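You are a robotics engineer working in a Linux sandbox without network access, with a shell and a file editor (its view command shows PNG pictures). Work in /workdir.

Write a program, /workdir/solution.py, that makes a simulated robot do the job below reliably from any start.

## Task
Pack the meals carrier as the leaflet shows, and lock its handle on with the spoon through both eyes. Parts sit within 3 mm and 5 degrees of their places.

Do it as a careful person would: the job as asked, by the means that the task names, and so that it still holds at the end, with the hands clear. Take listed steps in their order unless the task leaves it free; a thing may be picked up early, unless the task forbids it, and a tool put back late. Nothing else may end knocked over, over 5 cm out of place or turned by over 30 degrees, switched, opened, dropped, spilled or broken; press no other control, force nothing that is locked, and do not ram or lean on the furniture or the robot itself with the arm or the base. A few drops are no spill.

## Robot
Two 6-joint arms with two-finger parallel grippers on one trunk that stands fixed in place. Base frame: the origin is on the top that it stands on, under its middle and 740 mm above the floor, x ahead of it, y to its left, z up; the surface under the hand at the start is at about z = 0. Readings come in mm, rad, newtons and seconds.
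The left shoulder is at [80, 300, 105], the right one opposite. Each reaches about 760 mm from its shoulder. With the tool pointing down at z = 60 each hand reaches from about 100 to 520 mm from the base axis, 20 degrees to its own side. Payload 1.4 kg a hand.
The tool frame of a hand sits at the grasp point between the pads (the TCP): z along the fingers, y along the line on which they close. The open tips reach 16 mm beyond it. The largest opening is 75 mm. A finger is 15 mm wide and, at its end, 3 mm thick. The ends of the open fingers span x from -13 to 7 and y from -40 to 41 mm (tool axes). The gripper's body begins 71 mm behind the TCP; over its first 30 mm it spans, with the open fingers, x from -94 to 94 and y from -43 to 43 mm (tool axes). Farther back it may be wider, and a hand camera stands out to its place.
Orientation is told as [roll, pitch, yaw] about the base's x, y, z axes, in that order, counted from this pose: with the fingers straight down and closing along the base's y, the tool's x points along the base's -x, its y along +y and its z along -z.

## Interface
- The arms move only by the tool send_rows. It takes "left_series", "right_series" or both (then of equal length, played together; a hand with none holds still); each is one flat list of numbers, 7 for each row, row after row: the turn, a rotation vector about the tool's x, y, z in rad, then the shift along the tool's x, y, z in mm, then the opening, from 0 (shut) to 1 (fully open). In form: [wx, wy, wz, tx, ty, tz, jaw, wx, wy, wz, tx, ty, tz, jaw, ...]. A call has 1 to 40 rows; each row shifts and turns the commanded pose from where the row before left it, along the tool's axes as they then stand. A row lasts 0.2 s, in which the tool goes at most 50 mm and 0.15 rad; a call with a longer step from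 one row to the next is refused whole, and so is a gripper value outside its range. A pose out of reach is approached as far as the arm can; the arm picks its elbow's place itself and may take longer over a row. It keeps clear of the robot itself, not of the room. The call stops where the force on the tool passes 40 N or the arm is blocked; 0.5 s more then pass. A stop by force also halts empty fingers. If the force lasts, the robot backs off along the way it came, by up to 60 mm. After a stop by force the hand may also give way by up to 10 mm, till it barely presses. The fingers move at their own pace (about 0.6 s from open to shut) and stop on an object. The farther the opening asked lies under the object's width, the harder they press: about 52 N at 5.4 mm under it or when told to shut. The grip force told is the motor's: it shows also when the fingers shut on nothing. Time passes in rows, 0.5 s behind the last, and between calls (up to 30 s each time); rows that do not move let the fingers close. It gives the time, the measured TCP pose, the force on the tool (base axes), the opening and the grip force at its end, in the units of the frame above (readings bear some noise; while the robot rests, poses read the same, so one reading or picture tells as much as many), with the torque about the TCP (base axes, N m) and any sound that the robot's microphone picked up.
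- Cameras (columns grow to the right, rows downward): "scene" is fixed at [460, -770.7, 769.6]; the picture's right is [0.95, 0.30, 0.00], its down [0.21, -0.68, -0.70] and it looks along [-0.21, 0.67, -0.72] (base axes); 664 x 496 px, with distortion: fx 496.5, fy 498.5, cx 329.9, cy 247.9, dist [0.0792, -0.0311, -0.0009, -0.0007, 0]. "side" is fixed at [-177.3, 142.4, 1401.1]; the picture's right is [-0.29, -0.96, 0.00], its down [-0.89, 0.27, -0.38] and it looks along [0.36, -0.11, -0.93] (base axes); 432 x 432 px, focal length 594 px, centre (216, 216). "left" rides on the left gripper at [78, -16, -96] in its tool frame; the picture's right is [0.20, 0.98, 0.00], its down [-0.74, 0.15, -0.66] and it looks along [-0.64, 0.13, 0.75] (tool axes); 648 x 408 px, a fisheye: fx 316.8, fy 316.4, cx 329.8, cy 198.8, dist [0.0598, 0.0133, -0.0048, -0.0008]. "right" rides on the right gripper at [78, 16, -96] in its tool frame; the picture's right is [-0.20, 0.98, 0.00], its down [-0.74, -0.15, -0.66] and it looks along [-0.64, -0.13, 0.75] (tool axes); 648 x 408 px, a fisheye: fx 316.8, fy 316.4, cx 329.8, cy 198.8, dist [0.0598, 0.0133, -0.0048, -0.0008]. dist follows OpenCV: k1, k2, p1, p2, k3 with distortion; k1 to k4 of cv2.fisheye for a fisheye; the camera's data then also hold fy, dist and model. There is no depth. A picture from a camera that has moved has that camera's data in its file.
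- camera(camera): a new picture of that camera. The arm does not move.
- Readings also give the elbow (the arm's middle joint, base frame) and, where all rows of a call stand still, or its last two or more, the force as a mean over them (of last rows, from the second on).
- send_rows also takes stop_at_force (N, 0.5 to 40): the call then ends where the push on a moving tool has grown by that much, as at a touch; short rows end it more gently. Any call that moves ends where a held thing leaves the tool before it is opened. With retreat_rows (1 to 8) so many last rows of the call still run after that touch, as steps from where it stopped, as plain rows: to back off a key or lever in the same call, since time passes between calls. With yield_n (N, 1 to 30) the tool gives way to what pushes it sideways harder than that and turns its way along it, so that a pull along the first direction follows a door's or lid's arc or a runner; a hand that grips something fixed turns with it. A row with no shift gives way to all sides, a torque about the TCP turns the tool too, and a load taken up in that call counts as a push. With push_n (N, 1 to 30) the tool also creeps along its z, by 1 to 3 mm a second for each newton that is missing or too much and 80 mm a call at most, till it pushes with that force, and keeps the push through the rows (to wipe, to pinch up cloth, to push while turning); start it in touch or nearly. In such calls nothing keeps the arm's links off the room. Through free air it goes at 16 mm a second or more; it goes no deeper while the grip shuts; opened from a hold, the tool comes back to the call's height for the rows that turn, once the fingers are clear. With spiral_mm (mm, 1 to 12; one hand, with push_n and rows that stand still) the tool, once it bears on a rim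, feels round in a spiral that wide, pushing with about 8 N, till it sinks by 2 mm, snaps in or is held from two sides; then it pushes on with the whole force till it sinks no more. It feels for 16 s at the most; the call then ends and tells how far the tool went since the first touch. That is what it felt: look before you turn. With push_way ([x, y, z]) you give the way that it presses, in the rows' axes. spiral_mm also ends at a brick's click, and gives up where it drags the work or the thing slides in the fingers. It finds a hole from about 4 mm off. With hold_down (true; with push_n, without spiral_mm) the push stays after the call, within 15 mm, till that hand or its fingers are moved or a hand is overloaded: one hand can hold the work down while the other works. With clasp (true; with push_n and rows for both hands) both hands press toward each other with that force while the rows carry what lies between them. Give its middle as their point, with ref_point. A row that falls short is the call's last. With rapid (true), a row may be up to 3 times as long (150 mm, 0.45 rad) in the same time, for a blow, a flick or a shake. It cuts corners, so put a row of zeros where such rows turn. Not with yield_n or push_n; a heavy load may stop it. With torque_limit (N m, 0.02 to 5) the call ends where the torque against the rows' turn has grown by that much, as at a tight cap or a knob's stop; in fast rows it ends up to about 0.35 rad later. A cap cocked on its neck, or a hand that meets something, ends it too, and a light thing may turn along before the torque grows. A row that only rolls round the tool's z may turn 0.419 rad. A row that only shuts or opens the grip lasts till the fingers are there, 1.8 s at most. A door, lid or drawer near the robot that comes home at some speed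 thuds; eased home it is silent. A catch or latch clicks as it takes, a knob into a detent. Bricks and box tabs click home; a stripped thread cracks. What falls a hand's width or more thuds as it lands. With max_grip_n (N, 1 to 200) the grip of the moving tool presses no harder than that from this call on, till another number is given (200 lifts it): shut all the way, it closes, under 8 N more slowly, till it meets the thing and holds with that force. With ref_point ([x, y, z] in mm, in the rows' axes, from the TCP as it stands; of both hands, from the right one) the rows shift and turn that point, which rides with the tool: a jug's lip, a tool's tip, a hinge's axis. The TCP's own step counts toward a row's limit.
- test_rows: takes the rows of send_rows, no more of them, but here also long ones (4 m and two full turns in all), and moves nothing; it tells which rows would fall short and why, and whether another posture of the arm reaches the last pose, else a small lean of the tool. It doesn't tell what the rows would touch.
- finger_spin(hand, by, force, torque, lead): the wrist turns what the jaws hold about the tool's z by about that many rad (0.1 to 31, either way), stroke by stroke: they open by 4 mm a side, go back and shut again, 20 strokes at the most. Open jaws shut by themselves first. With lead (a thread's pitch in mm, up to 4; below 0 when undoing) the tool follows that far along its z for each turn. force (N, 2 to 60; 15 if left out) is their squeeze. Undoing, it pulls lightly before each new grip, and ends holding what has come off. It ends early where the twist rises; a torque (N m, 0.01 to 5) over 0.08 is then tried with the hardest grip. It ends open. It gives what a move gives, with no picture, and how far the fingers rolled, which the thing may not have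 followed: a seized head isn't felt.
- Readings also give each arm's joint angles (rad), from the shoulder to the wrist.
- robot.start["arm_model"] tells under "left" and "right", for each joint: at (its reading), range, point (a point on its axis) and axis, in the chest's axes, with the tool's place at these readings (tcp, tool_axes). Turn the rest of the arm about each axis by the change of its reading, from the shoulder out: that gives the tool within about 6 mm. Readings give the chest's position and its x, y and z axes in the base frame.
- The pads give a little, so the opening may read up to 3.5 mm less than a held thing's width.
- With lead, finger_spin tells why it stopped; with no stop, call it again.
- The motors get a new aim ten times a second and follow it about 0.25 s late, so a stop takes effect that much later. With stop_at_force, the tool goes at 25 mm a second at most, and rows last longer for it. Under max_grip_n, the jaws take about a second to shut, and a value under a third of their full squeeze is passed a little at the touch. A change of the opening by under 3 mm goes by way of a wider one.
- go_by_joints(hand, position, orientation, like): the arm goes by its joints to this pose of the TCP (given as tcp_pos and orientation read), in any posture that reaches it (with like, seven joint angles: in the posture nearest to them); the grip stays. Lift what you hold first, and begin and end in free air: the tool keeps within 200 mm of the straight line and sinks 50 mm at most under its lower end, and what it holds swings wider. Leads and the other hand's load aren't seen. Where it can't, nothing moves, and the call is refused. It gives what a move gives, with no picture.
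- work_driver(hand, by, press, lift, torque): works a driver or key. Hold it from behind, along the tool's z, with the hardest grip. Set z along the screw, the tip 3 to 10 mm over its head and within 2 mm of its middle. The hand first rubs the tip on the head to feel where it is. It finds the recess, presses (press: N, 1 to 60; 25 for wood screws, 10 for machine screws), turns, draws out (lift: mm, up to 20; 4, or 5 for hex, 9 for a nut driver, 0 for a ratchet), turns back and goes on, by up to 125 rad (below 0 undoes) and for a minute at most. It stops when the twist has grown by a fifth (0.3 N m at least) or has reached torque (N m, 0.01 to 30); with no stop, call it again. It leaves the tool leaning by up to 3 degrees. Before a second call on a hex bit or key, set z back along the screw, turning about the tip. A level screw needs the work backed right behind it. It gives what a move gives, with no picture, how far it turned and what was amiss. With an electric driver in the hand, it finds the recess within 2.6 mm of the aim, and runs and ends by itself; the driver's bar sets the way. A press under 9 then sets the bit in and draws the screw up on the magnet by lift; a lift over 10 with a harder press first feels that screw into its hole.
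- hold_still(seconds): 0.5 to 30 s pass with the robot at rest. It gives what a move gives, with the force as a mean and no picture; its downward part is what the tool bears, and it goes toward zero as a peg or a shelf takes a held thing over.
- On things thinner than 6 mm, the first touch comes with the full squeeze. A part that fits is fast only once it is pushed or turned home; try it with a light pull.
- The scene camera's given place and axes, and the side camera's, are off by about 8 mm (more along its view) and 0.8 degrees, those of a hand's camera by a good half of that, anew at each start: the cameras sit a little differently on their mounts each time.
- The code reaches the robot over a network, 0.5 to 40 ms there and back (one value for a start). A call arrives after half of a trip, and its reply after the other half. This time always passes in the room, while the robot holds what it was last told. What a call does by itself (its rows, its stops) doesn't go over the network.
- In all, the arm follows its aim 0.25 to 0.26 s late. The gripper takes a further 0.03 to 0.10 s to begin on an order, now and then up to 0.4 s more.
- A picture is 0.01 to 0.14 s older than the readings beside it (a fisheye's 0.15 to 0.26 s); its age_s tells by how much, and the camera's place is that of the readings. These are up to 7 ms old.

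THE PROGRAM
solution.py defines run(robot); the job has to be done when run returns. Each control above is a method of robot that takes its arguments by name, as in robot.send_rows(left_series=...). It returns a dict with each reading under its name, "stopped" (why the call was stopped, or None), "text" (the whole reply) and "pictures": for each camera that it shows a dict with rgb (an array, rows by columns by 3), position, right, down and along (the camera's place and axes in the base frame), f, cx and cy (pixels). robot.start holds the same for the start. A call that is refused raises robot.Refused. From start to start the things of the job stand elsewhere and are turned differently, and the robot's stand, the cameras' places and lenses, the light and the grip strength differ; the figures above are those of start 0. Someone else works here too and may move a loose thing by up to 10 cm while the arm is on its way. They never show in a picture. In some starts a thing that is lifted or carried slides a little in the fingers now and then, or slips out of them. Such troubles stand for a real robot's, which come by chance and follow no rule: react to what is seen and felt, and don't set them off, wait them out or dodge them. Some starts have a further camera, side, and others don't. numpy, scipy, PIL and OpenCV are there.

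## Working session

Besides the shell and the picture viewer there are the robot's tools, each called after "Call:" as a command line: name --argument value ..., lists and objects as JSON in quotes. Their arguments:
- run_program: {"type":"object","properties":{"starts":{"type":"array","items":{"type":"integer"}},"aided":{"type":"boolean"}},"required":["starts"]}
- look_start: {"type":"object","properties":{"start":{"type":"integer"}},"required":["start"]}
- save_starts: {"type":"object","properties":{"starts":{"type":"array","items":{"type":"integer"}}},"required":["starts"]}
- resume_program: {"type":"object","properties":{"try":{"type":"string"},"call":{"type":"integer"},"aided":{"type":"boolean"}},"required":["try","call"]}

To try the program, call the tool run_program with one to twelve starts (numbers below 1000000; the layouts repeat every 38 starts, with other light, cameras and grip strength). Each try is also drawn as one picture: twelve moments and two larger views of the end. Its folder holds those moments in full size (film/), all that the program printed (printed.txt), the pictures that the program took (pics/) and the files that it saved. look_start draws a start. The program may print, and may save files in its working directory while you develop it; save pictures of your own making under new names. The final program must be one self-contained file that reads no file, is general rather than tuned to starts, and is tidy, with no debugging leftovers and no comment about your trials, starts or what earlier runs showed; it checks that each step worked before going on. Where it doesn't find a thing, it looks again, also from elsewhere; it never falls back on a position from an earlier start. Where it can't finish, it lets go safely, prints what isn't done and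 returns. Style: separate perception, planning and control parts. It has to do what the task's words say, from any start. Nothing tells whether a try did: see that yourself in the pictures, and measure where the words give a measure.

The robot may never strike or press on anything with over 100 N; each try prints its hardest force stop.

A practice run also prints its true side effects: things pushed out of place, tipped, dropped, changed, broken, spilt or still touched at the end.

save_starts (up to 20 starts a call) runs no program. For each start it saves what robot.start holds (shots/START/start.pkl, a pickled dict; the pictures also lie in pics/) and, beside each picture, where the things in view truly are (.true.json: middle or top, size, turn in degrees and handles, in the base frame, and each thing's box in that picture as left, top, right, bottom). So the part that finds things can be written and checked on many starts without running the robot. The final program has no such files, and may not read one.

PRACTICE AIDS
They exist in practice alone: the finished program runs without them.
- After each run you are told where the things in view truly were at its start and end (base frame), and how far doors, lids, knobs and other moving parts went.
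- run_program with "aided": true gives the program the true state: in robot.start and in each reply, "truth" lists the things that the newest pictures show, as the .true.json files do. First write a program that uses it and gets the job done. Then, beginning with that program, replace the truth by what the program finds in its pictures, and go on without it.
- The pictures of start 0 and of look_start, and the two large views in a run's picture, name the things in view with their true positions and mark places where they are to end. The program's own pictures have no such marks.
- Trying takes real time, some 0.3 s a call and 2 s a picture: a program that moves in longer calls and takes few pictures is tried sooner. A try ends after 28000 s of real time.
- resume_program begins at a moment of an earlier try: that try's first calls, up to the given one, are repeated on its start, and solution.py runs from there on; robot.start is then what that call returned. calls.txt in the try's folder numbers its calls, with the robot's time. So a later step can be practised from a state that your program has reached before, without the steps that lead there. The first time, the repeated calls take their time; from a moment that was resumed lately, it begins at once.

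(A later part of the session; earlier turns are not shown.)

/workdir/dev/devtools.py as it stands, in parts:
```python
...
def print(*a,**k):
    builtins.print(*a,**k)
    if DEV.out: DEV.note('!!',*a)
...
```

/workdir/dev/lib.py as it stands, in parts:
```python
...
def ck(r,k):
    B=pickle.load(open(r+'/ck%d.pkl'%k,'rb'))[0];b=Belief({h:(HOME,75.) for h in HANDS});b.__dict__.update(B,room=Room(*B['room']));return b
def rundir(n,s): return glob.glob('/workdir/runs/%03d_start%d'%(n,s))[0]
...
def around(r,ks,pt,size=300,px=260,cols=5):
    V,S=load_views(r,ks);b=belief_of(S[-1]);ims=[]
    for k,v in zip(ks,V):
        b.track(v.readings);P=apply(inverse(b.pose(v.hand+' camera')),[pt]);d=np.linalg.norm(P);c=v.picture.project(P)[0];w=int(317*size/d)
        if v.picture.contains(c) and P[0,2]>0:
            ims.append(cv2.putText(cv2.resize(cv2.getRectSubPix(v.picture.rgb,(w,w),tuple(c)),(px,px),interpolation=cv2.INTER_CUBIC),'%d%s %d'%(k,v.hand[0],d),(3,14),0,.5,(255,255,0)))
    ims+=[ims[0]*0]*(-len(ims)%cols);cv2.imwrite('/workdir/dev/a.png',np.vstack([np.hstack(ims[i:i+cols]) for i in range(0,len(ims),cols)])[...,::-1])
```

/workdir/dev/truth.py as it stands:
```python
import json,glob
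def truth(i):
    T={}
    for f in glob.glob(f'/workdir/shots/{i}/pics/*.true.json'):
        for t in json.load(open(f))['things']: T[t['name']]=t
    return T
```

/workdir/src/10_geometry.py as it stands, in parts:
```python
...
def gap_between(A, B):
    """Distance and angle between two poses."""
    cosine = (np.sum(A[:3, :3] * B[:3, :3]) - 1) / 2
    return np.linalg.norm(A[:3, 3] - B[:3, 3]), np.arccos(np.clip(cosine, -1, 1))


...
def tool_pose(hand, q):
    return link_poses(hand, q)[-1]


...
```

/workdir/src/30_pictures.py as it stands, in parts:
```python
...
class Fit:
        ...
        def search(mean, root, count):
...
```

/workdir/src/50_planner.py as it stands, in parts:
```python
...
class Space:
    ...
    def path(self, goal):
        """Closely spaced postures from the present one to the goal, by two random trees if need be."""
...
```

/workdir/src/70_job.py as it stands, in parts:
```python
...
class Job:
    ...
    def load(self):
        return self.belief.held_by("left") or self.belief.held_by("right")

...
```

Call:
run_program --starts '[145,67,150,151,152,153,154,155,156,157,159,160]' --aided true

```text
start 145: the program ran to its end; ended at 1394 s after 875 calls; force stops 0; side effects: none; picture: runs/025_start145/film.png
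truly, at the start (base frame, mm): carrier frame middle [177.0, 343.0, 119.0], turned 153.0 degrees; boiled rice tin middle [148.0, 479.0, 24.0], turned -106.0 degrees; dal tin middle [124.0, 132.0, 24.0], turned 146.0 degrees; chicken curry tin middle [310.0, 638.0, 24.0], turned 169.0 degrees; empty tin middle [171.0, -60.0, 24.0], turned 14.0 degrees; pickle cup middle [345.0, 255.0, 14.0], turned 38.0 degrees; carrier lid middle [517.0, 579.0, 12.0], turned -93.0 degrees; carrier handle middle [386.0, 386.0, 30.0], turned -120.0 degrees; locking spoon middle [455.0, 85.0, 24.0], turned -66.0 degrees; dough roll middle [170.0, -440.0, 37.0], turned -90.0 degrees; steel saucer middle [170.0, -440.0, 6.0], turned -90.0 degrees; spoon rest middle [454.0, 87.0, 12.0], turned -66.0 degrees; slotted die middle [20.0, -467.0, 28.0], turned -90.0 degrees; die rest middle [20.0, -510.0, 13.0], turned -90.0 degrees
truly, at the end (base frame, mm): carrier frame middle [312.0, 57.0, 110.0], turned -105.0 degrees; boiled rice tin middle [313.0, 57.0, 29.0], turned 101.0 degrees; dal tin middle [313.0, 57.0, 71.0], turned 101.0 degrees; chicken curry tin middle [313.0, 56.0, 113.0], turned 47.0 degrees; empty tin middle [312.0, 56.0, 155.0], turned 19.0 degrees; pickle cup middle [313.0, 56.0, 149.0], turned 22.0 degrees; carrier lid middle [312.0, 55.0, 185.0], turned -138.0 degrees; carrier handle middle [313.0, 56.0, 227.0], turned -104.0 degrees; locking spoon middle [306.0, 39.0, 201.0], turned -104.0 degrees; dough roll middle [170.0, -440.0, 37.0], turned -90.0 degrees; steel saucer middle [170.0, -440.0, 6.0], turned -90.0 degrees; leaflet middle [657.0, 281.0, 133.0], turned -95.0 degrees; spoon rest middle [454.0, 87.0, 12.0], turned -66.0 degrees
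REPLY t=194.7 stopped in row 2 (right hand): the arm was blocked; the commanded pose is now the measured one {'stopped in row 2 (right hand)': 'the arm was blocked; the commanded pose is now the measured one'}
Setback: the right arm stopped: stopped in row 2 (right hand): the arm was blocked; the commanded pose is now the measured one
REPLY t=198.0 stopped in row 2 (right hand): the arm was blocked; the commanded pose is now the measured one {'stopped in row 2 (right hand)': 'the arm was blocked; the commanded pose is now the measured one'}
Setback: the right arm stopped: stopped in row 2 (right hand): the arm was blocked; the commanded pose is now the measured one
Setback: not found: rice tin
Setback: not found: rice tin
Setback: not found: rice tin
Setback: not found: rice tin
The carrier is packed and locked.
END t=1394 real 2730 cpu 461 pics 236 calls 875

start 67: the program ran to its end; ended at 832 s after 671 calls; force stops 0; side effects: none; picture: runs/025_start67/film.png
truly, at the start (base frame, mm): carrier frame middle [180.0, -118.0, 110.0], turned -163.0 degrees; boiled rice tin middle [134.0, 137.0, 24.0], turned -110.0 degrees; dal tin middle [414.0, -127.0, 24.0], turned 100.0 degrees; chicken curry tin middle [288.0, 344.0, 24.0], turned 44.0 degrees; empty tin middle [281.0, -436.0, 24.0], turned 123.0 degrees; pickle cup middle [198.0, -268.0, 14.0], turned -26.0 degrees; carrier lid middle [539.0, 232.0, 12.0], turned 60.0 degrees; carrier handle middle [373.0, 40.0, 30.0], turned 103.0 degrees; locking spoon middle [452.0, -349.0, 24.0], turned -101.0 degrees; spoon rest middle [452.0, -347.0, 12.0], turned -101.0 degrees; leaflet middle [622.0, -110.0, 133.0], turned -91.0 degrees
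truly, at the end (base frame, mm): carrier frame middle [293.0, 191.0, 110.0], turned -124.0 degrees; boiled rice tin middle [293.0, 190.0, 29.0], turned -25.0 degrees; dal tin middle [294.0, 190.0, 71.0], turned 157.0 degrees; chicken curry tin middle [293.0, 191.0, 113.0], turned 121.0 degrees; empty tin middle [294.0, 191.0, 155.0], turned -142.0 degrees; pickle cup middle [295.0, 190.0, 149.0], turned 91.0 degrees; carrier lid middle [294.0, 191.0, 185.0], turned 36.0 degrees; carrier handle middle [293.0, 191.0, 227.0], turned 56.0 degrees; locking spoon middle [282.0, 175.0, 201.0], turned -124.0 degrees; spoon rest middle [452.0, -347.0, 12.0], turned -101.0 degrees; leaflet middle [622.0, -110.0, 133.0], turned -91.0 degrees
The carrier is packed and locked.
END t=832 real 1905 cpu 219 pics 163 calls 671

start 150: the program ran to its end; ended at 768 s after 614 calls; force stops 0; side effects: none; picture: runs/025_start150/film.png
truly, at the start (base frame, mm): carrier frame middle [370.0, -53.0, 110.0], turned -11.0 degrees; boiled rice tin middle [124.0, 130.0, 24.0], turned 61.0 degrees; dal tin middle [147.0, -158.0, 24.0], turned 179.0 degrees; chicken curry tin middle [230.0, 351.0, 24.0], turned 66.0 degrees; empty tin middle [231.0, -308.0, 24.0], turned -156.0 degrees; pickle cup middle [185.0, -4.0, 14.0], turned 30.0 degrees; carrier lid middle [485.0, 301.0, 12.0], turned -36.0 degrees; carrier handle middle [324.0, 126.0, 30.0], turned 125.0 degrees; locking spoon middle [375.0, -333.0, 24.0], turned -104.0 degrees; spoon rest middle [376.0, -331.0, 12.0], turned -104.0 degrees; leaflet middle [606.0, -83.0, 133.0], turned -88.0 degrees
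truly, at the end (base frame, mm): carrier frame middle [420.0, -71.0, 110.0], turned 39.0 degrees; boiled rice tin middle [421.0, -72.0, 29.0], turned -52.0 degrees; dal tin middle [420.0, -71.0, 71.0], turned -163.0 degrees; chicken curry tin middle [421.0, -72.0, 113.0], turned -64.0 degrees; empty tin middle [420.0, -71.0, 155.0], turned -108.0 degrees; pickle cup middle [422.0, -71.0, 149.0], turned -1.0 degrees; carrier lid middle [421.0, -71.0, 185.0], turned -87.0 degrees; carrier handle middle [420.0, -71.0, 227.0], turned 38.0 degrees; locking spoon middle [406.0, -83.0, 201.0], turned -142.0 degrees; spoon rest middle [376.0, -331.0, 12.0], turned -104.0 degrees; leaflet middle [606.0, -83.0, 133.0], turned -88.0 degrees
The carrier is packed and locked.
END t=768 real 1765 cpu 178 pics 148 calls 614

start 151: the program ran to its end; ended at 770 s after 618 calls; force stops 0; side effects: none; picture: runs/025_start151/film.png
truly, at the start (base frame, mm): carrier frame middle [227.0, 69.0, 110.0], turned 24.0 degrees; boiled rice tin middle [196.0, 274.0, 24.0], turned -103.0 degrees; dal tin middle [208.0, -100.0, 24.0], turned -171.0 degrees; chicken curry tin middle [310.0, 458.0, 24.0], turned -12.0 degrees; empty tin middle [313.0, -323.0, 24.0], turned 179.0 degrees; pickle cup middle [367.0, -47.0, 14.0], turned 49.0 degrees; carrier lid middle [519.0, 411.0, 12.0], turned 49.0 degrees; carrier handle middle [449.0, 196.0, 30.0], turned -91.0 degrees; locking spoon middle [430.0, -204.0, 24.0], turned -107.0 degrees; spoon rest middle [430.0, -202.0, 12.0], turned -107.0 degrees; leaflet middle [627.0, 10.0, 133.0], turned -82.0 degrees; dough roll middle [170.0, -640.0, 37.0], turned -90.0 degrees; steel saucer middle [170.0, -640.0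, 6.0], turned -90.0 degrees
truly, at the end (base frame, mm): carrier frame middle [311.0, 88.0, 110.0], turned 63.0 degrees; boiled rice tin middle [312.0, 88.0, 29.0], turned 110.0 degrees; dal tin middle [311.0, 88.0, 71.0], turned -158.0 degrees; chicken curry tin middle [311.0, 87.0, 113.0], turned -117.0 degrees; empty tin middle [310.0, 87.0, 155.0], turned -127.0 degrees; pickle cup middle [310.0, 87.0, 149.0], turned 13.0 degrees; carrier lid middle [311.0, 87.0, 185.0], turned 12.0 degrees; carrier handle middle [313.0, 88.0, 227.0], turned -116.0 degrees; locking spoon middle [303.0, 71.0, 201.0], turned -117.0 degrees; spoon rest middle [430.0, -202.0, 12.0], turned -107.0 degrees
The carrier is packed and locked.
END t=770 real 1750 cpu 163 pics 149 calls 618

start 152: the program ran to its end; ended at 1024 s after 765 calls; force stops 0; side effects: none; picture: runs/025_start152/film.png
truly, at the start (base frame, mm): carrier frame middle [371.0, -35.0, 110.0], turned 102.0 degrees; boiled rice tin middle [214.0, 61.0, 24.0], turned -127.0 degrees; dal tin middle [121.0, -113.0, 24.0], turned -22.0 degrees; chicken curry tin middle [224.0, 294.0, 24.0], turned -15.0 degrees; empty tin middle [338.0, -280.0, 24.0], turned -126.0 degrees; pickle cup middle [319.0, -446.0, 14.0], turned 176.0 degrees; carrier lid middle [549.0, 278.0, 12.0], turned 17.0 degrees; carrier handle middle [403.0, 197.0, 30.0], turned 65.0 degrees; locking spoon middle [459.0, -272.0, 24.0], turned -86.0 degrees; spoon rest middle [459.0, -270.0, 12.0], turned -86.0 degrees; leaflet middle [630.0, -40.0, 133.0], turned -90.0 degrees
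truly, at the end (base frame, mm): carrier frame middle [392.0, 0.0, 110.0], turned 48.0 degrees; boiled rice tin middle [392.0, 1.0, 29.0], turned 127.0 degrees; dal tin middle [392.0, 1.0, 71.0], turned -74.0 degrees; chicken curry tin middle [393.0, 0.0, 113.0], turned -146.0 degrees; empty tin middle [392.0, -1.0, 155.0], turned -153.0 degrees; pickle cup middle [392.0, 1.0, 149.0], turned -105.0 degrees; carrier lid middle [393.0, -1.0, 185.0], turned -15.0 degrees; carrier handle middle [391.0, 1.0, 227.0], turned 48.0 degrees; locking spoon middle [378.0, -14.0, 201.0], turned -131.0 degrees; spoon rest middle [459.0, -270.0, 12.0], turned -86.0 degrees
Setback: the rice tin does not show where it should be
REPLY t=279.6 stopped in row 2 (right hand): the held thing left the tool; the commanded pose is now the measured one {'stopped in row 2 (right hand)': 'the held thing left the tool; the commanded pose is now the measured one'}
Setback: the right arm stopped: stopped in row 2 (right hand): the held thing left the tool; the commanded pose is now the measured one
REPLY t=522.9 stopped in row 9 (right hand): the held thing left the tool; the commanded pose is now the measured one {'heard': 'thud', 'stopped in row 9 (right hand)': 'the held thing left the tool; the commanded pose is now the measured one'}
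Setback: the right arm stopped: stopped in row 9 (right hand): the held thing left the tool; the commanded pose is now the measured one
REPLY t=575.1 stopped in row 13 (right hand): the held thing left the tool; the commanded pose is now the measured one {'heard': 'thud', 'stopped in row 13 (right hand)': 'the held thing left the tool; the commanded pose is now the measured one'}
Setback: the right arm stopped: stopped in row 13 (right hand): the held thing left the tool; the commanded pose is now the measured one
The carrier is packed and locked.
END t=1024 real 2018 cpu 235 pics 191 calls 765

start 153: the program ran to its end; ended at 475 s after 153 calls; force stops 0; side effects: none; picture: runs/025_start153/film.png
truly, at the start (base frame, mm): carrier frame middle [180.0, 26.0, 110.0], turned 91.0 degrees; boiled rice tin middle [215.0, 178.0, 24.0], turned 148.0 degrees; dal tin middle [283.0, -133.0, 24.0], turned 118.0 degrees; chicken curry tin middle [337.0, 398.0, 24.0], turned 114.0 degrees; empty tin middle [293.0, -356.0, 24.0], turned 169.0 degrees; pickle cup middle [352.0, 61.0, 14.0], turned 14.0 degrees; carrier lid middle [532.0, 424.0, 12.0], turned -85.0 degrees; carrier handle middle [396.0, 232.0, 30.0], turned -94.0 degrees; locking spoon middle [453.0, -152.0, 24.0], turned -99.0 degrees; spoon rest middle [454.0, -150.0, 12.0], turned -99.0 degrees; leaflet middle [631.0, 61.0, 133.0], turned -87.0 degrees; dough roll middle [170.0, -640.0, 37.0], turned -90.0 degrees; steel saucer middle [170.0, -640.0, 6.0], turned -90.0 degrees
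truly, at the end (base frame, mm): carrier frame middle [180.0, 26.0, 110.0], turned 91.0 degrees; boiled rice tin middle [215.0, 178.0, 24.0], turned 148.0 degrees; dal tin middle [283.0, -133.0, 24.0], turned 118.0 degrees; chicken curry tin middle [337.0, 398.0, 24.0], turned 114.0 degrees; empty tin middle [293.0, -356.0, 24.0], turned 169.0 degrees; pickle cup middle [406.0, 7.0, 14.0], turned 50.0 degrees; carrier lid middle [532.0, 424.0, 12.0], turned -85.0 degrees; carrier handle middle [396.0, 232.0, 30.0], turned -94.0 degrees; locking spoon middle [453.0, -152.0, 24.0], turned -99.0 degrees; spoon rest middle [454.0, -150.0, 12.0], turned -99.0 degrees
REPLY t=133.4 stopped in row 7 (left hand): the held thing left the tool; the commanded pose is now the measured one {'stopped in row 7 (left hand)': 'the held thing left the tool; the commanded pose is now the measured one'}
Setback: the left arm stopped: stopped in row 7 (left hand): the held thing left the tool; the commanded pose is now the measured one
Setback: not found: cup
Setback: no hand can bring the cup to its place
Setback: no hand can bring the cup to its place
Setback: no hand can bring the cup to its place
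Setback: no hand can bring the cup to its place
Setback: no hand can bring the cup to its place
Setback: no hand can bring the cup to its place
Setback: no hand can bring the cup to its place
Setback: no hand can bring the cup to its place
Not packed: rice tin, dal tin, curry tin, empty tin, cup, lid, handle, spoon
END t=475 real 1238 cpu 226 pics 62 calls 153

start 154: the program ran to its end; ended at 541 s after 417 calls; force stops 0; side effects: none; picture: runs/025_start154/film.png
truly, at the start (base frame, mm): carrier frame middle [273.0, 127.0, 110.0], turned -177.0 degrees; boiled rice tin middle [289.0, 277.0, 24.0], turned -86.0 degrees; dal tin middle [132.0, -43.0, 24.0], turned -157.0 degrees; chicken curry tin middle [418.0, 299.0, 24.0], turned 6.0 degrees; empty tin middle [293.0, -207.0, 24.0], turned -86.0 degrees; pickle cup middle [301.0, -69.0, 14.0], turned -142.0 degrees; carrier lid middle [352.0, 544.0, 12.0], turned 22.0 degrees; carrier handle middle [441.0, 145.0, 30.0], turned -74.0 degrees; locking spoon middle [434.0, -180.0, 24.0], turned -96.0 degrees; spoon rest middle [435.0, -178.0, 12.0], turned -96.0 degrees; leaflet middle [650.0, 38.0, 133.0], turned -88.0 degrees
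truly, at the end (base frame, mm): carrier frame middle [223.0, 109.0, 110.0], turned -120.0 degrees; boiled rice tin middle [223.0, 108.0, 29.0], turned -36.0 degrees; dal tin middle [223.0, 109.0, 71.0], turned -146.0 degrees; chicken curry tin middle [223.0, 109.0, 113.0], turned -105.0 degrees; empty tin middle [223.0, 109.0, 155.0], turned -22.0 degrees; pickle cup middle [223.0, 110.0, 150.0], turned -111.0 degrees; carrier lid middle [362.0, 627.0, 12.0], turned 23.0 degrees; carrier handle middle [441.0, 145.0, 30.0], turned -74.0 degrees; locking spoon middle [434.0, -180.0, 24.0], turned -96.0 degrees; spoon rest middle [435.0, -178.0, 12.0], turned -96.0 degrees
Setback: the lid does not show where it should be
Setback: no hand can bring the lid to its place
Setback: no hand can bring the lid to its place
Setback: no hand can bring the lid to its place
Setback: no hand can bring the lid to its place
Setback: no hand can bring the lid to its place
Setback: no hand can bring the lid to its place
Setback: no hand can bring the lid to its place
Setback: no hand can bring the lid to its place
Setback: no hand can bring the lid to its place
Not packed: lid, handle, spoon
END t=541 real 1546 cpu 193 pics 98 calls 417

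start 155: the program ran to its end; ended at 910 s after 733 calls; force stops 0; side effects: none; picture: runs/025_start155/film.png
truly, at the start (base frame, mm): carrier frame middle [270.0, -27.0, 110.0], turned -178.0 degrees; boiled rice tin middle [195.0, 126.0, 24.0], turned 44.0 degrees; dal tin middle [293.0, -238.0, 24.0], turned 141.0 degrees; chicken curry tin middle [306.0, 336.0, 24.0], turned -160.0 degrees; empty tin middle [274.0, -451.0, 24.0], turned 27.0 degrees; pickle cup middle [422.0, 75.0, 14.0], turned 61.0 degrees; carrier lid middle [569.0, 246.0, 12.0], turned -53.0 degrees; carrier handle middle [326.0, 129.0, 30.0], turned -93.0 degrees; locking spoon middle [455.0, -272.0, 24.0], turned -98.0 degrees; spoon rest middle [455.0, -271.0, 12.0], turned -98.0 degrees; leaflet middle [630.0, -95.0, 133.0], turned -99.0 degrees
truly, at the end (base frame, mm): carrier frame middle [400.0, -49.0, 110.0], turned -138.0 degrees; boiled rice tin middle [400.0, -50.0, 29.0], turned -1.0 degrees; dal tin middle [401.0, -50.0, 71.0], turned 165.0 degrees; chicken curry tin middle [401.0, -50.0, 113.0], turned -148.0 degrees; empty tin middle [400.0, -49.0, 155.0], turned 98.0 degrees; pickle cup middle [401.0, -49.0, 149.0], turned 104.0 degrees; carrier lid middle [400.0, -50.0, 185.0], turned -91.0 degrees; carrier handle middle [400.0, -48.0, 227.0], turned -138.0 degrees; locking spoon middle [386.0, -62.0, 201.0], turned -137.0 degrees; spoon rest middle [455.0, -271.0, 12.0], turned -98.0 degrees
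REPLY t=142.7 stopped in row 2 (left hand): the held thing left the tool; the commanded pose is now the measured one {'stopped in row 2 (left hand)': 'the held thing left the tool; the commanded pose is now the measured one'}
Setback: the left arm stopped: stopped in row 2 (left hand): the held thing left the tool; the commanded pose is now the measured one
REPLY t=499.8 stopped in row 2 (right hand): the held thing left the tool; the commanded pose is now the measured one {'stopped in row 2 (right hand)': 'the held thing left the tool; the commanded pose is now the measured one'}
Setback: the right arm stopped: stopped in row 2 (right hand): the held thing left the tool; the commanded pose is now the measured one
The carrier is packed and locked.
END t=910 real 1891 cpu 211 pics 180 calls 733

start 156: the program ran to its end; ended at 843 s after 634 calls; force stops 0; side effects: none; picture: runs/025_start156/film.png
truly, at the start (base frame, mm): carrier frame middle [209.0, 116.0, 110.0], turned 106.0 degrees; boiled rice tin middle [345.0, 310.0, 24.0], turned 58.0 degrees; dal tin middle [180.0, -63.0, 24.0], turned -83.0 degrees; chicken curry tin middle [258.0, 516.0, 24.0], turned 35.0 degrees; empty tin middle [250.0, -232.0, 24.0], turned -94.0 degrees; pickle cup middle [381.0, -313.0, 14.0], turned -89.0 degrees; carrier lid middle [560.0, 346.0, 12.0], turned 125.0 degrees; carrier handle middle [425.0, 115.0, 30.0], turned 135.0 degrees; locking spoon middle [436.0, -107.0, 24.0], turned -127.0 degrees; spoon rest middle [437.0, -105.0, 12.0], turned -127.0 degrees; leaflet middle [642.0, 5.0, 133.0], turned -88.0 degrees
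truly, at the end (base frame, mm): carrier frame middle [220.0, 119.0, 110.0], turned 75.0 degrees; boiled rice tin middle [220.0, 120.0, 29.0], turned -47.0 degrees; dal tin middle [221.0, 120.0, 71.0], turned -68.0 degrees; chicken curry tin middle [221.0, 119.0, 113.0], turned -80.0 degrees; empty tin middle [221.0, 120.0, 155.0], turned -48.0 degrees; pickle cup middle [221.0, 120.0, 149.0], turned -25.0 degrees; carrier lid middle [221.0, 120.0, 185.0], turned 110.0 degrees; carrier handle middle [221.0, 118.0, 227.0], turned 75.0 degrees; locking spoon middle [215.0, 102.0, 201.0], turned -105.0 degrees; spoon rest middle [437.0, -105.0, 12.0], turned -127.0 degrees
The carrier is packed and locked.
END t=843 real 1813 cpu 171 pics 153 calls 634

start 157: the program ran to its end; ended at 906 s after 683 calls; force stops 0; side effects: none; picture: runs/025_start157/film.png
truly, at the start (base frame, mm): carrier frame middle [282.0, -6.0, 110.0], turned 107.0 degrees; boiled rice tin middle [294.0, 200.0, 24.0], turned 59.0 degrees; dal tin middle [133.0, -82.0, 24.0], turned 180.0 degrees; chicken curry tin middle [341.0, 361.0, 24.0], turned 152.0 degrees; empty tin middle [207.0, -445.0, 24.0], turned 157.0 degrees; pickle cup middle [328.0, -189.0, 14.0], turned 90.0 degrees; carrier lid middle [544.0, 354.0, 12.0], turned 41.0 degrees; carrier handle middle [431.0, 129.0, 30.0], turned -94.0 degrees; locking spoon middle [381.0, -324.0, 24.0], turned -122.0 degrees; spoon rest middle [382.0, -323.0, 12.0], turned -122.0 degrees; leaflet middle [635.0, -11.0, 133.0], turned -96.0 degrees
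truly, at the end (base frame, mm): carrier frame middle [312.0, 28.0, 110.0], turned 58.0 degrees; boiled rice tin middle [313.0, 29.0, 29.0], turned 79.0 degrees; dal tin middle [312.0, 29.0, 71.0], turned 116.0 degrees; chicken curry tin middle [312.0, 29.0, 113.0], turned 61.0 degrees; empty tin middle [312.0, 29.0, 155.0], turned -87.0 degrees; carrier lid middle [312.0, 29.0, 185.0], turned 19.0 degrees; carrier handle middle [312.0, 27.0, 227.0], turned -122.0 degrees; locking spoon middle [301.0, 12.0, 201.0], turned -122.0 degrees; spoon rest middle [382.0, -323.0, 12.0], turned -122.0 degrees
Setback: the rice tin does not show where it should be
REPLY t=654.6 stopped in row 8 (left hand): the held thing left the tool; the commanded pose is now the measured one {'heard': 'thud', 'stopped in row 8 (left hand)': 'the held thing left the tool; the commanded pose is now the measured one'}
Setback: the left arm stopped: stopped in row 8 (left hand): the held thing left the tool; the commanded pose is now the measured one
The carrier is packed and locked.
END t=906 real 1894 cpu 213 pics 171 calls 683

start 159: the program ran to its end; ended at 818 s after 638 calls; force stops 0; side effects: none; picture: runs/025_start159/film.png
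truly, at the start (base frame, mm): carrier frame middle [172.0, -141.0, 110.0], turned 85.0 degrees; boiled rice tin middle [161.0, 18.0, 24.0], turned -161.0 degrees; dal tin middle [307.0, -302.0, 24.0], turned 16.0 degrees; chicken curry tin middle [176.0, 197.0, 24.0], turned -22.0 degrees; empty tin middle [251.0, -529.0, 24.0], turned 93.0 degrees; pickle cup middle [505.0, -379.0, 14.0], turned 63.0 degrees; carrier lid middle [366.0, 224.0, 12.0], turned 111.0 degrees; carrier handle middle [428.0, -43.0, 30.0], turned 153.0 degrees; locking spoon middle [423.0, -408.0, 24.0], turned -101.0 degrees; spoon rest middle [423.0, -406.0, 12.0], turned -101.0 degrees; leaflet middle [652.0, -89.0, 133.0], turned -92.0 degrees
truly, at the end (base frame, mm): carrier frame middle [300.0, 81.0, 110.0], turned 63.0 degrees; boiled rice tin middle [299.0, 81.0, 29.0], turned -127.0 degrees; dal tin middle [299.0, 81.0, 71.0], turned 92.0 degrees; chicken curry tin middle [300.0, 81.0, 113.0], turned -110.0 degrees; empty tin middle [299.0, 81.0, 155.0], turned -175.0 degrees; pickle cup middle [300.0, 81.0, 149.0], turned 126.0 degrees; carrier lid middle [300.0, 82.0, 185.0], turned 95.0 degrees; carrier handle middle [300.0, 81.0, 227.0], turned -117.0 degrees; locking spoon middle [290.0, 64.0, 201.0], turned -117.0 degrees; spoon rest middle [423.0, -406.0, 12.0], turned -101.0 degrees
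Setback: something is in the way of the right hand
The carrier is packed and locked.
END t=818 real 1843 cpu 217 pics 151 calls 638

start 160: the program ran to its end; ended at 837 s after 720 calls; force stops 0; side effects: none; picture: runs/025_start160/film.png
truly, at the start (base frame, mm): carrier frame middle [233.0, -101.0, 110.0], turned 34.0 degrees; boiled rice tin middle [304.0, 51.0, 24.0], turned 178.0 degrees; dal tin middle [245.0, -307.0, 24.0], turned -167.0 degrees; chicken curry tin middle [162.0, 96.0, 24.0], turned 155.0 degrees; empty tin middle [274.0, -493.0, 24.0], turned 16.0 degrees; pickle cup middle [403.0, -72.0, 14.0], turned -41.0 degrees; carrier lid middle [420.0, 239.0, 12.0], turned -30.0 degrees; carrier handle middle [428.0, 69.0, 30.0], turned -95.0 degrees; locking spoon middle [404.0, -346.0, 24.0], turned -102.0 degrees; spoon rest middle [404.0, -344.0, 12.0], turned -102.0 degrees; leaflet middle [603.0, -195.0, 133.0], turned -86.0 degrees
truly, at the end (base frame, mm): carrier frame middle [280.0, 210.0, 110.0], turned 58.0 degrees; boiled rice tin middle [280.0, 211.0, 29.0], turned -94.0 degrees; dal tin middle [281.0, 212.0, 71.0], turned -118.0 degrees; chicken curry tin middle [280.0, 211.0, 113.0], turned 174.0 degrees; empty tin middle [280.0, 212.0, 155.0], turned 156.0 degrees; pickle cup middle [281.0, 210.0, 149.0], turned -23.0 degrees; carrier lid middle [281.0, 210.0, 185.0], turned -3.0 degrees; carrier handle middle [281.0, 210.0, 227.0], turned -122.0 degrees; locking spoon middle [269.0, 193.0, 201.0], turned -122.0 degrees; spoon rest middle [404.0, -344.0, 12.0], turned -102.0 degrees; leaflet middle [603.0, -195.0, 133.0], turned -86.0 degrees
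The carrier is packed and locked.
END t=837 real 1928 cpu 203 pics 194 calls 720
```

```bash
cd /workdir && export OMP_NUM_THREADS=1 OPENBLAS_NUM_THREADS=1; W=200 dev/tr 25 153 60 420 0 | head -16; grep guess runs/025_start153/trace.txt | tail -12; python - <<'E'
exec(open('/workdir/dev/lib.py').read())
r=rundir(25,153);around(r,range(19,40),(406,7,14),size=110,px=200,cols=7)
for st in (154,145):
    r=rundir(25,st);print(ck(r,3).room)
log=pickle.load(open(r+'/log.pkl','rb'))[0]
for e in log:
    if e[6]=='frame' and e[1]=='right' and e[0]<215:
        d,a=gap_between(tool_pose('right',e[2]),tool_pose('right',e[3]));print(st,'%.1f'%e[0],'dev %.1f mm %.3f'%(d,a),(e[2]-e[3])*1e3,e[4])
E
```

```text
 75 FOUND frame(180,25,90)~1 rice (215,178,0)~1 dal t(283,-133,0)~1 curry(337,398,0)~1 empty(292,-356,0)~1 cup(352,60,0)~1 lid(533,424,0)~1 handl(396,232,85)~1 spoon(454,-152,-99)~2 rest(454,-150,80)~
 75 layout tot 7.1 cup(465,150,0) frame(380,40,38) [0. 1.1 1.2 0.9 1. 0.4 3.4 0.5 0.4 0.7]
 75 ERRAND cup [465.0 150.1 0.0 | 0.0 0.0 y0.0]
 122 gate [ 0.3 -0.5 0.2] 0
 125 left grip 46.2
 131 cost 0.1
 133 !! REPLY t=133.4 stopped in row 7 (left hand): the held thing left the tool; the commanded pose is now the measured one {'stopped in row 7 (left hand)': 'the held thing left the tool; the command
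 133 !! Setback: the left arm stopped: stopped in row 7 (left hand): the held thing left the tool; the commanded pose is now the measured one
 133 == ck1 call 56
 275 FOUND frame(180,25,90)~1 rice (215,178,0)~0 dal t(283,-133,0)~1 curry(337,397,0)~0 empty(292,-356,0)~1 lid(532,424,0)~1 handl(396,232,85)~1 spoon(454,-152,-99)~1 rest(454,-150,80)~1 leafl(631,59,
 275 !! Setback: not found: cup
 275 == ck2 call 105
 440   guess cup s0.23 (393,429) m0.00 t0.00 f-0.58/4
 440   guess cup s0.13 (342,465) m0.00 t0.00 f0.41/11
 440   guess cup s0.13 (42,-636) m0.00 t0.15 f-0.64/34
 440   guess cup s0.12 (30,-642) m0.00 t0.10 f-0.91/33
 440   guess cup s0.10 (390,15) m0.00 t0.02 f-1.00/37
 440   guess cup s0.10 (432,-183) m0.00
 440   guess cup s0.32 (352,425) m0.48 t0.90 f0.38/5
 440   guess cup s0.31 (362,389) m0.00
 440   guess cup s0.30 (349,421) m0.00 t0.62 f1.86/7
 440   guess cup s0.28 (287,387) m0.65 t0.65 f-0.11/26
 440   guess cup s0.26 (423,-121) m0.00
 440   guess cup s0.25 (416,-160) m0.00 t0.00 f3.20/23
Room(right=np.float64(-515.1383932555719), left=np.float64(639.8616067444281), far=740, slop=0)
Room(right=-430, left=np.float64(845.920201661542), far=740, slop=0)
145 194.7 dev 43.8 mm 0.141 [  4.74 -15.74 -27.8  -88.03   5.49  29.16] [-0.7, -1.1, 0.4]
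145 195.8 dev 0.1 mm 0.003 [-0.11  0.18  0.17 -0.54 -1.12 -3.03] [-0.9, -0.2, -0.6]
145 196.6 dev 29.4 mm 0.094 [ -0.93 -14.71 -13.95 -59.     0.    20.02] [-0.6, 0.3, -2.6]
145 198.0 dev 41.8 mm 0.122 [ -3.95 -29.84 -16.44 -71.39  -5.53  17.85] [0.3, -0.9, -0.3]
145 199.1 dev 0.1 mm 0.000 [ 0.    0.19  0.19 -0.38  0.    0.  ] [0.1, 0.3, -0.3]
145 199.9 dev 29.5 mm 0.096 [ -3.21 -14.18 -13.77 -60.89  -3.25  22.41] [-0.8, -0.3, -2.6]
```

```bash
cd /workdir && export OMP_NUM_THREADS=1 OPENBLAS_NUM_THREADS=1; cat > dev/slips.py <<'E'
exec(open('/workdir/dev/lib.py').read())
import re
n=0
for r in sorted(glob.glob('/workdir/runs/0[12]*')):
    if int(r.split('/')[-1][:3])<18 or not os.path.exists(r+'/log.pkl'): continue
    n+=1;log=pickle.load(open(r+'/log.pkl','rb'))[0];grip=0
    for l in open(r+'/trace.txt'):
        if ' grip ' in l: grip=float(l.split()[0])
        m=re.search(r'REPLY t=([\d.]+) stopped in row (\d+).*held thing left',l)
        if m:
            e=min(log,key=lambda e:abs(e[0]-float(m[1])));print(r[14:],e[6],'dt %.0f'%(e[0]-grip),'row',m[2],'tcp z %.0f'%tool_pose(e[1],e[3])[2,3],'thud'*('thud' in l))
print(n)
E
python dev/slips.py
```

```text
020_start77 cup dt 8 row 1 tcp z 110 
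020_start88 curry tin dt 4 row 2 tcp z 100 
023_start116 curry tin dt 4 row 2 tcp z 91 
023_start132 empty tin dt 5 row 2 tcp z 104 
023_start132 empty tin dt 9 row 9 tcp z 248 
023_start136 handle dt 5 row 2 tcp z 118 
023_start137 curry tin dt 5 row 2 tcp z 113 
024_start145 cup dt 10 row 12 tcp z 271 thud
024_start70 curry tin dt 6 row 2 tcp z 113 
025_start152 rice tin dt 3 row 2 tcp z 70 
025_start152 empty tin dt 9 row 9 tcp z 200 thud
025_start152 empty tin dt 10 row 13 tcp z 206 thud
025_start153 cup dt 8 row 7 tcp z 108 
025_start155 frame dt 25 row 2 tcp z 242 
025_start155 cup dt 4 row 2 tcp z 73 
025_start157 lid dt 9 row 8 tcp z 225 thud
66
```

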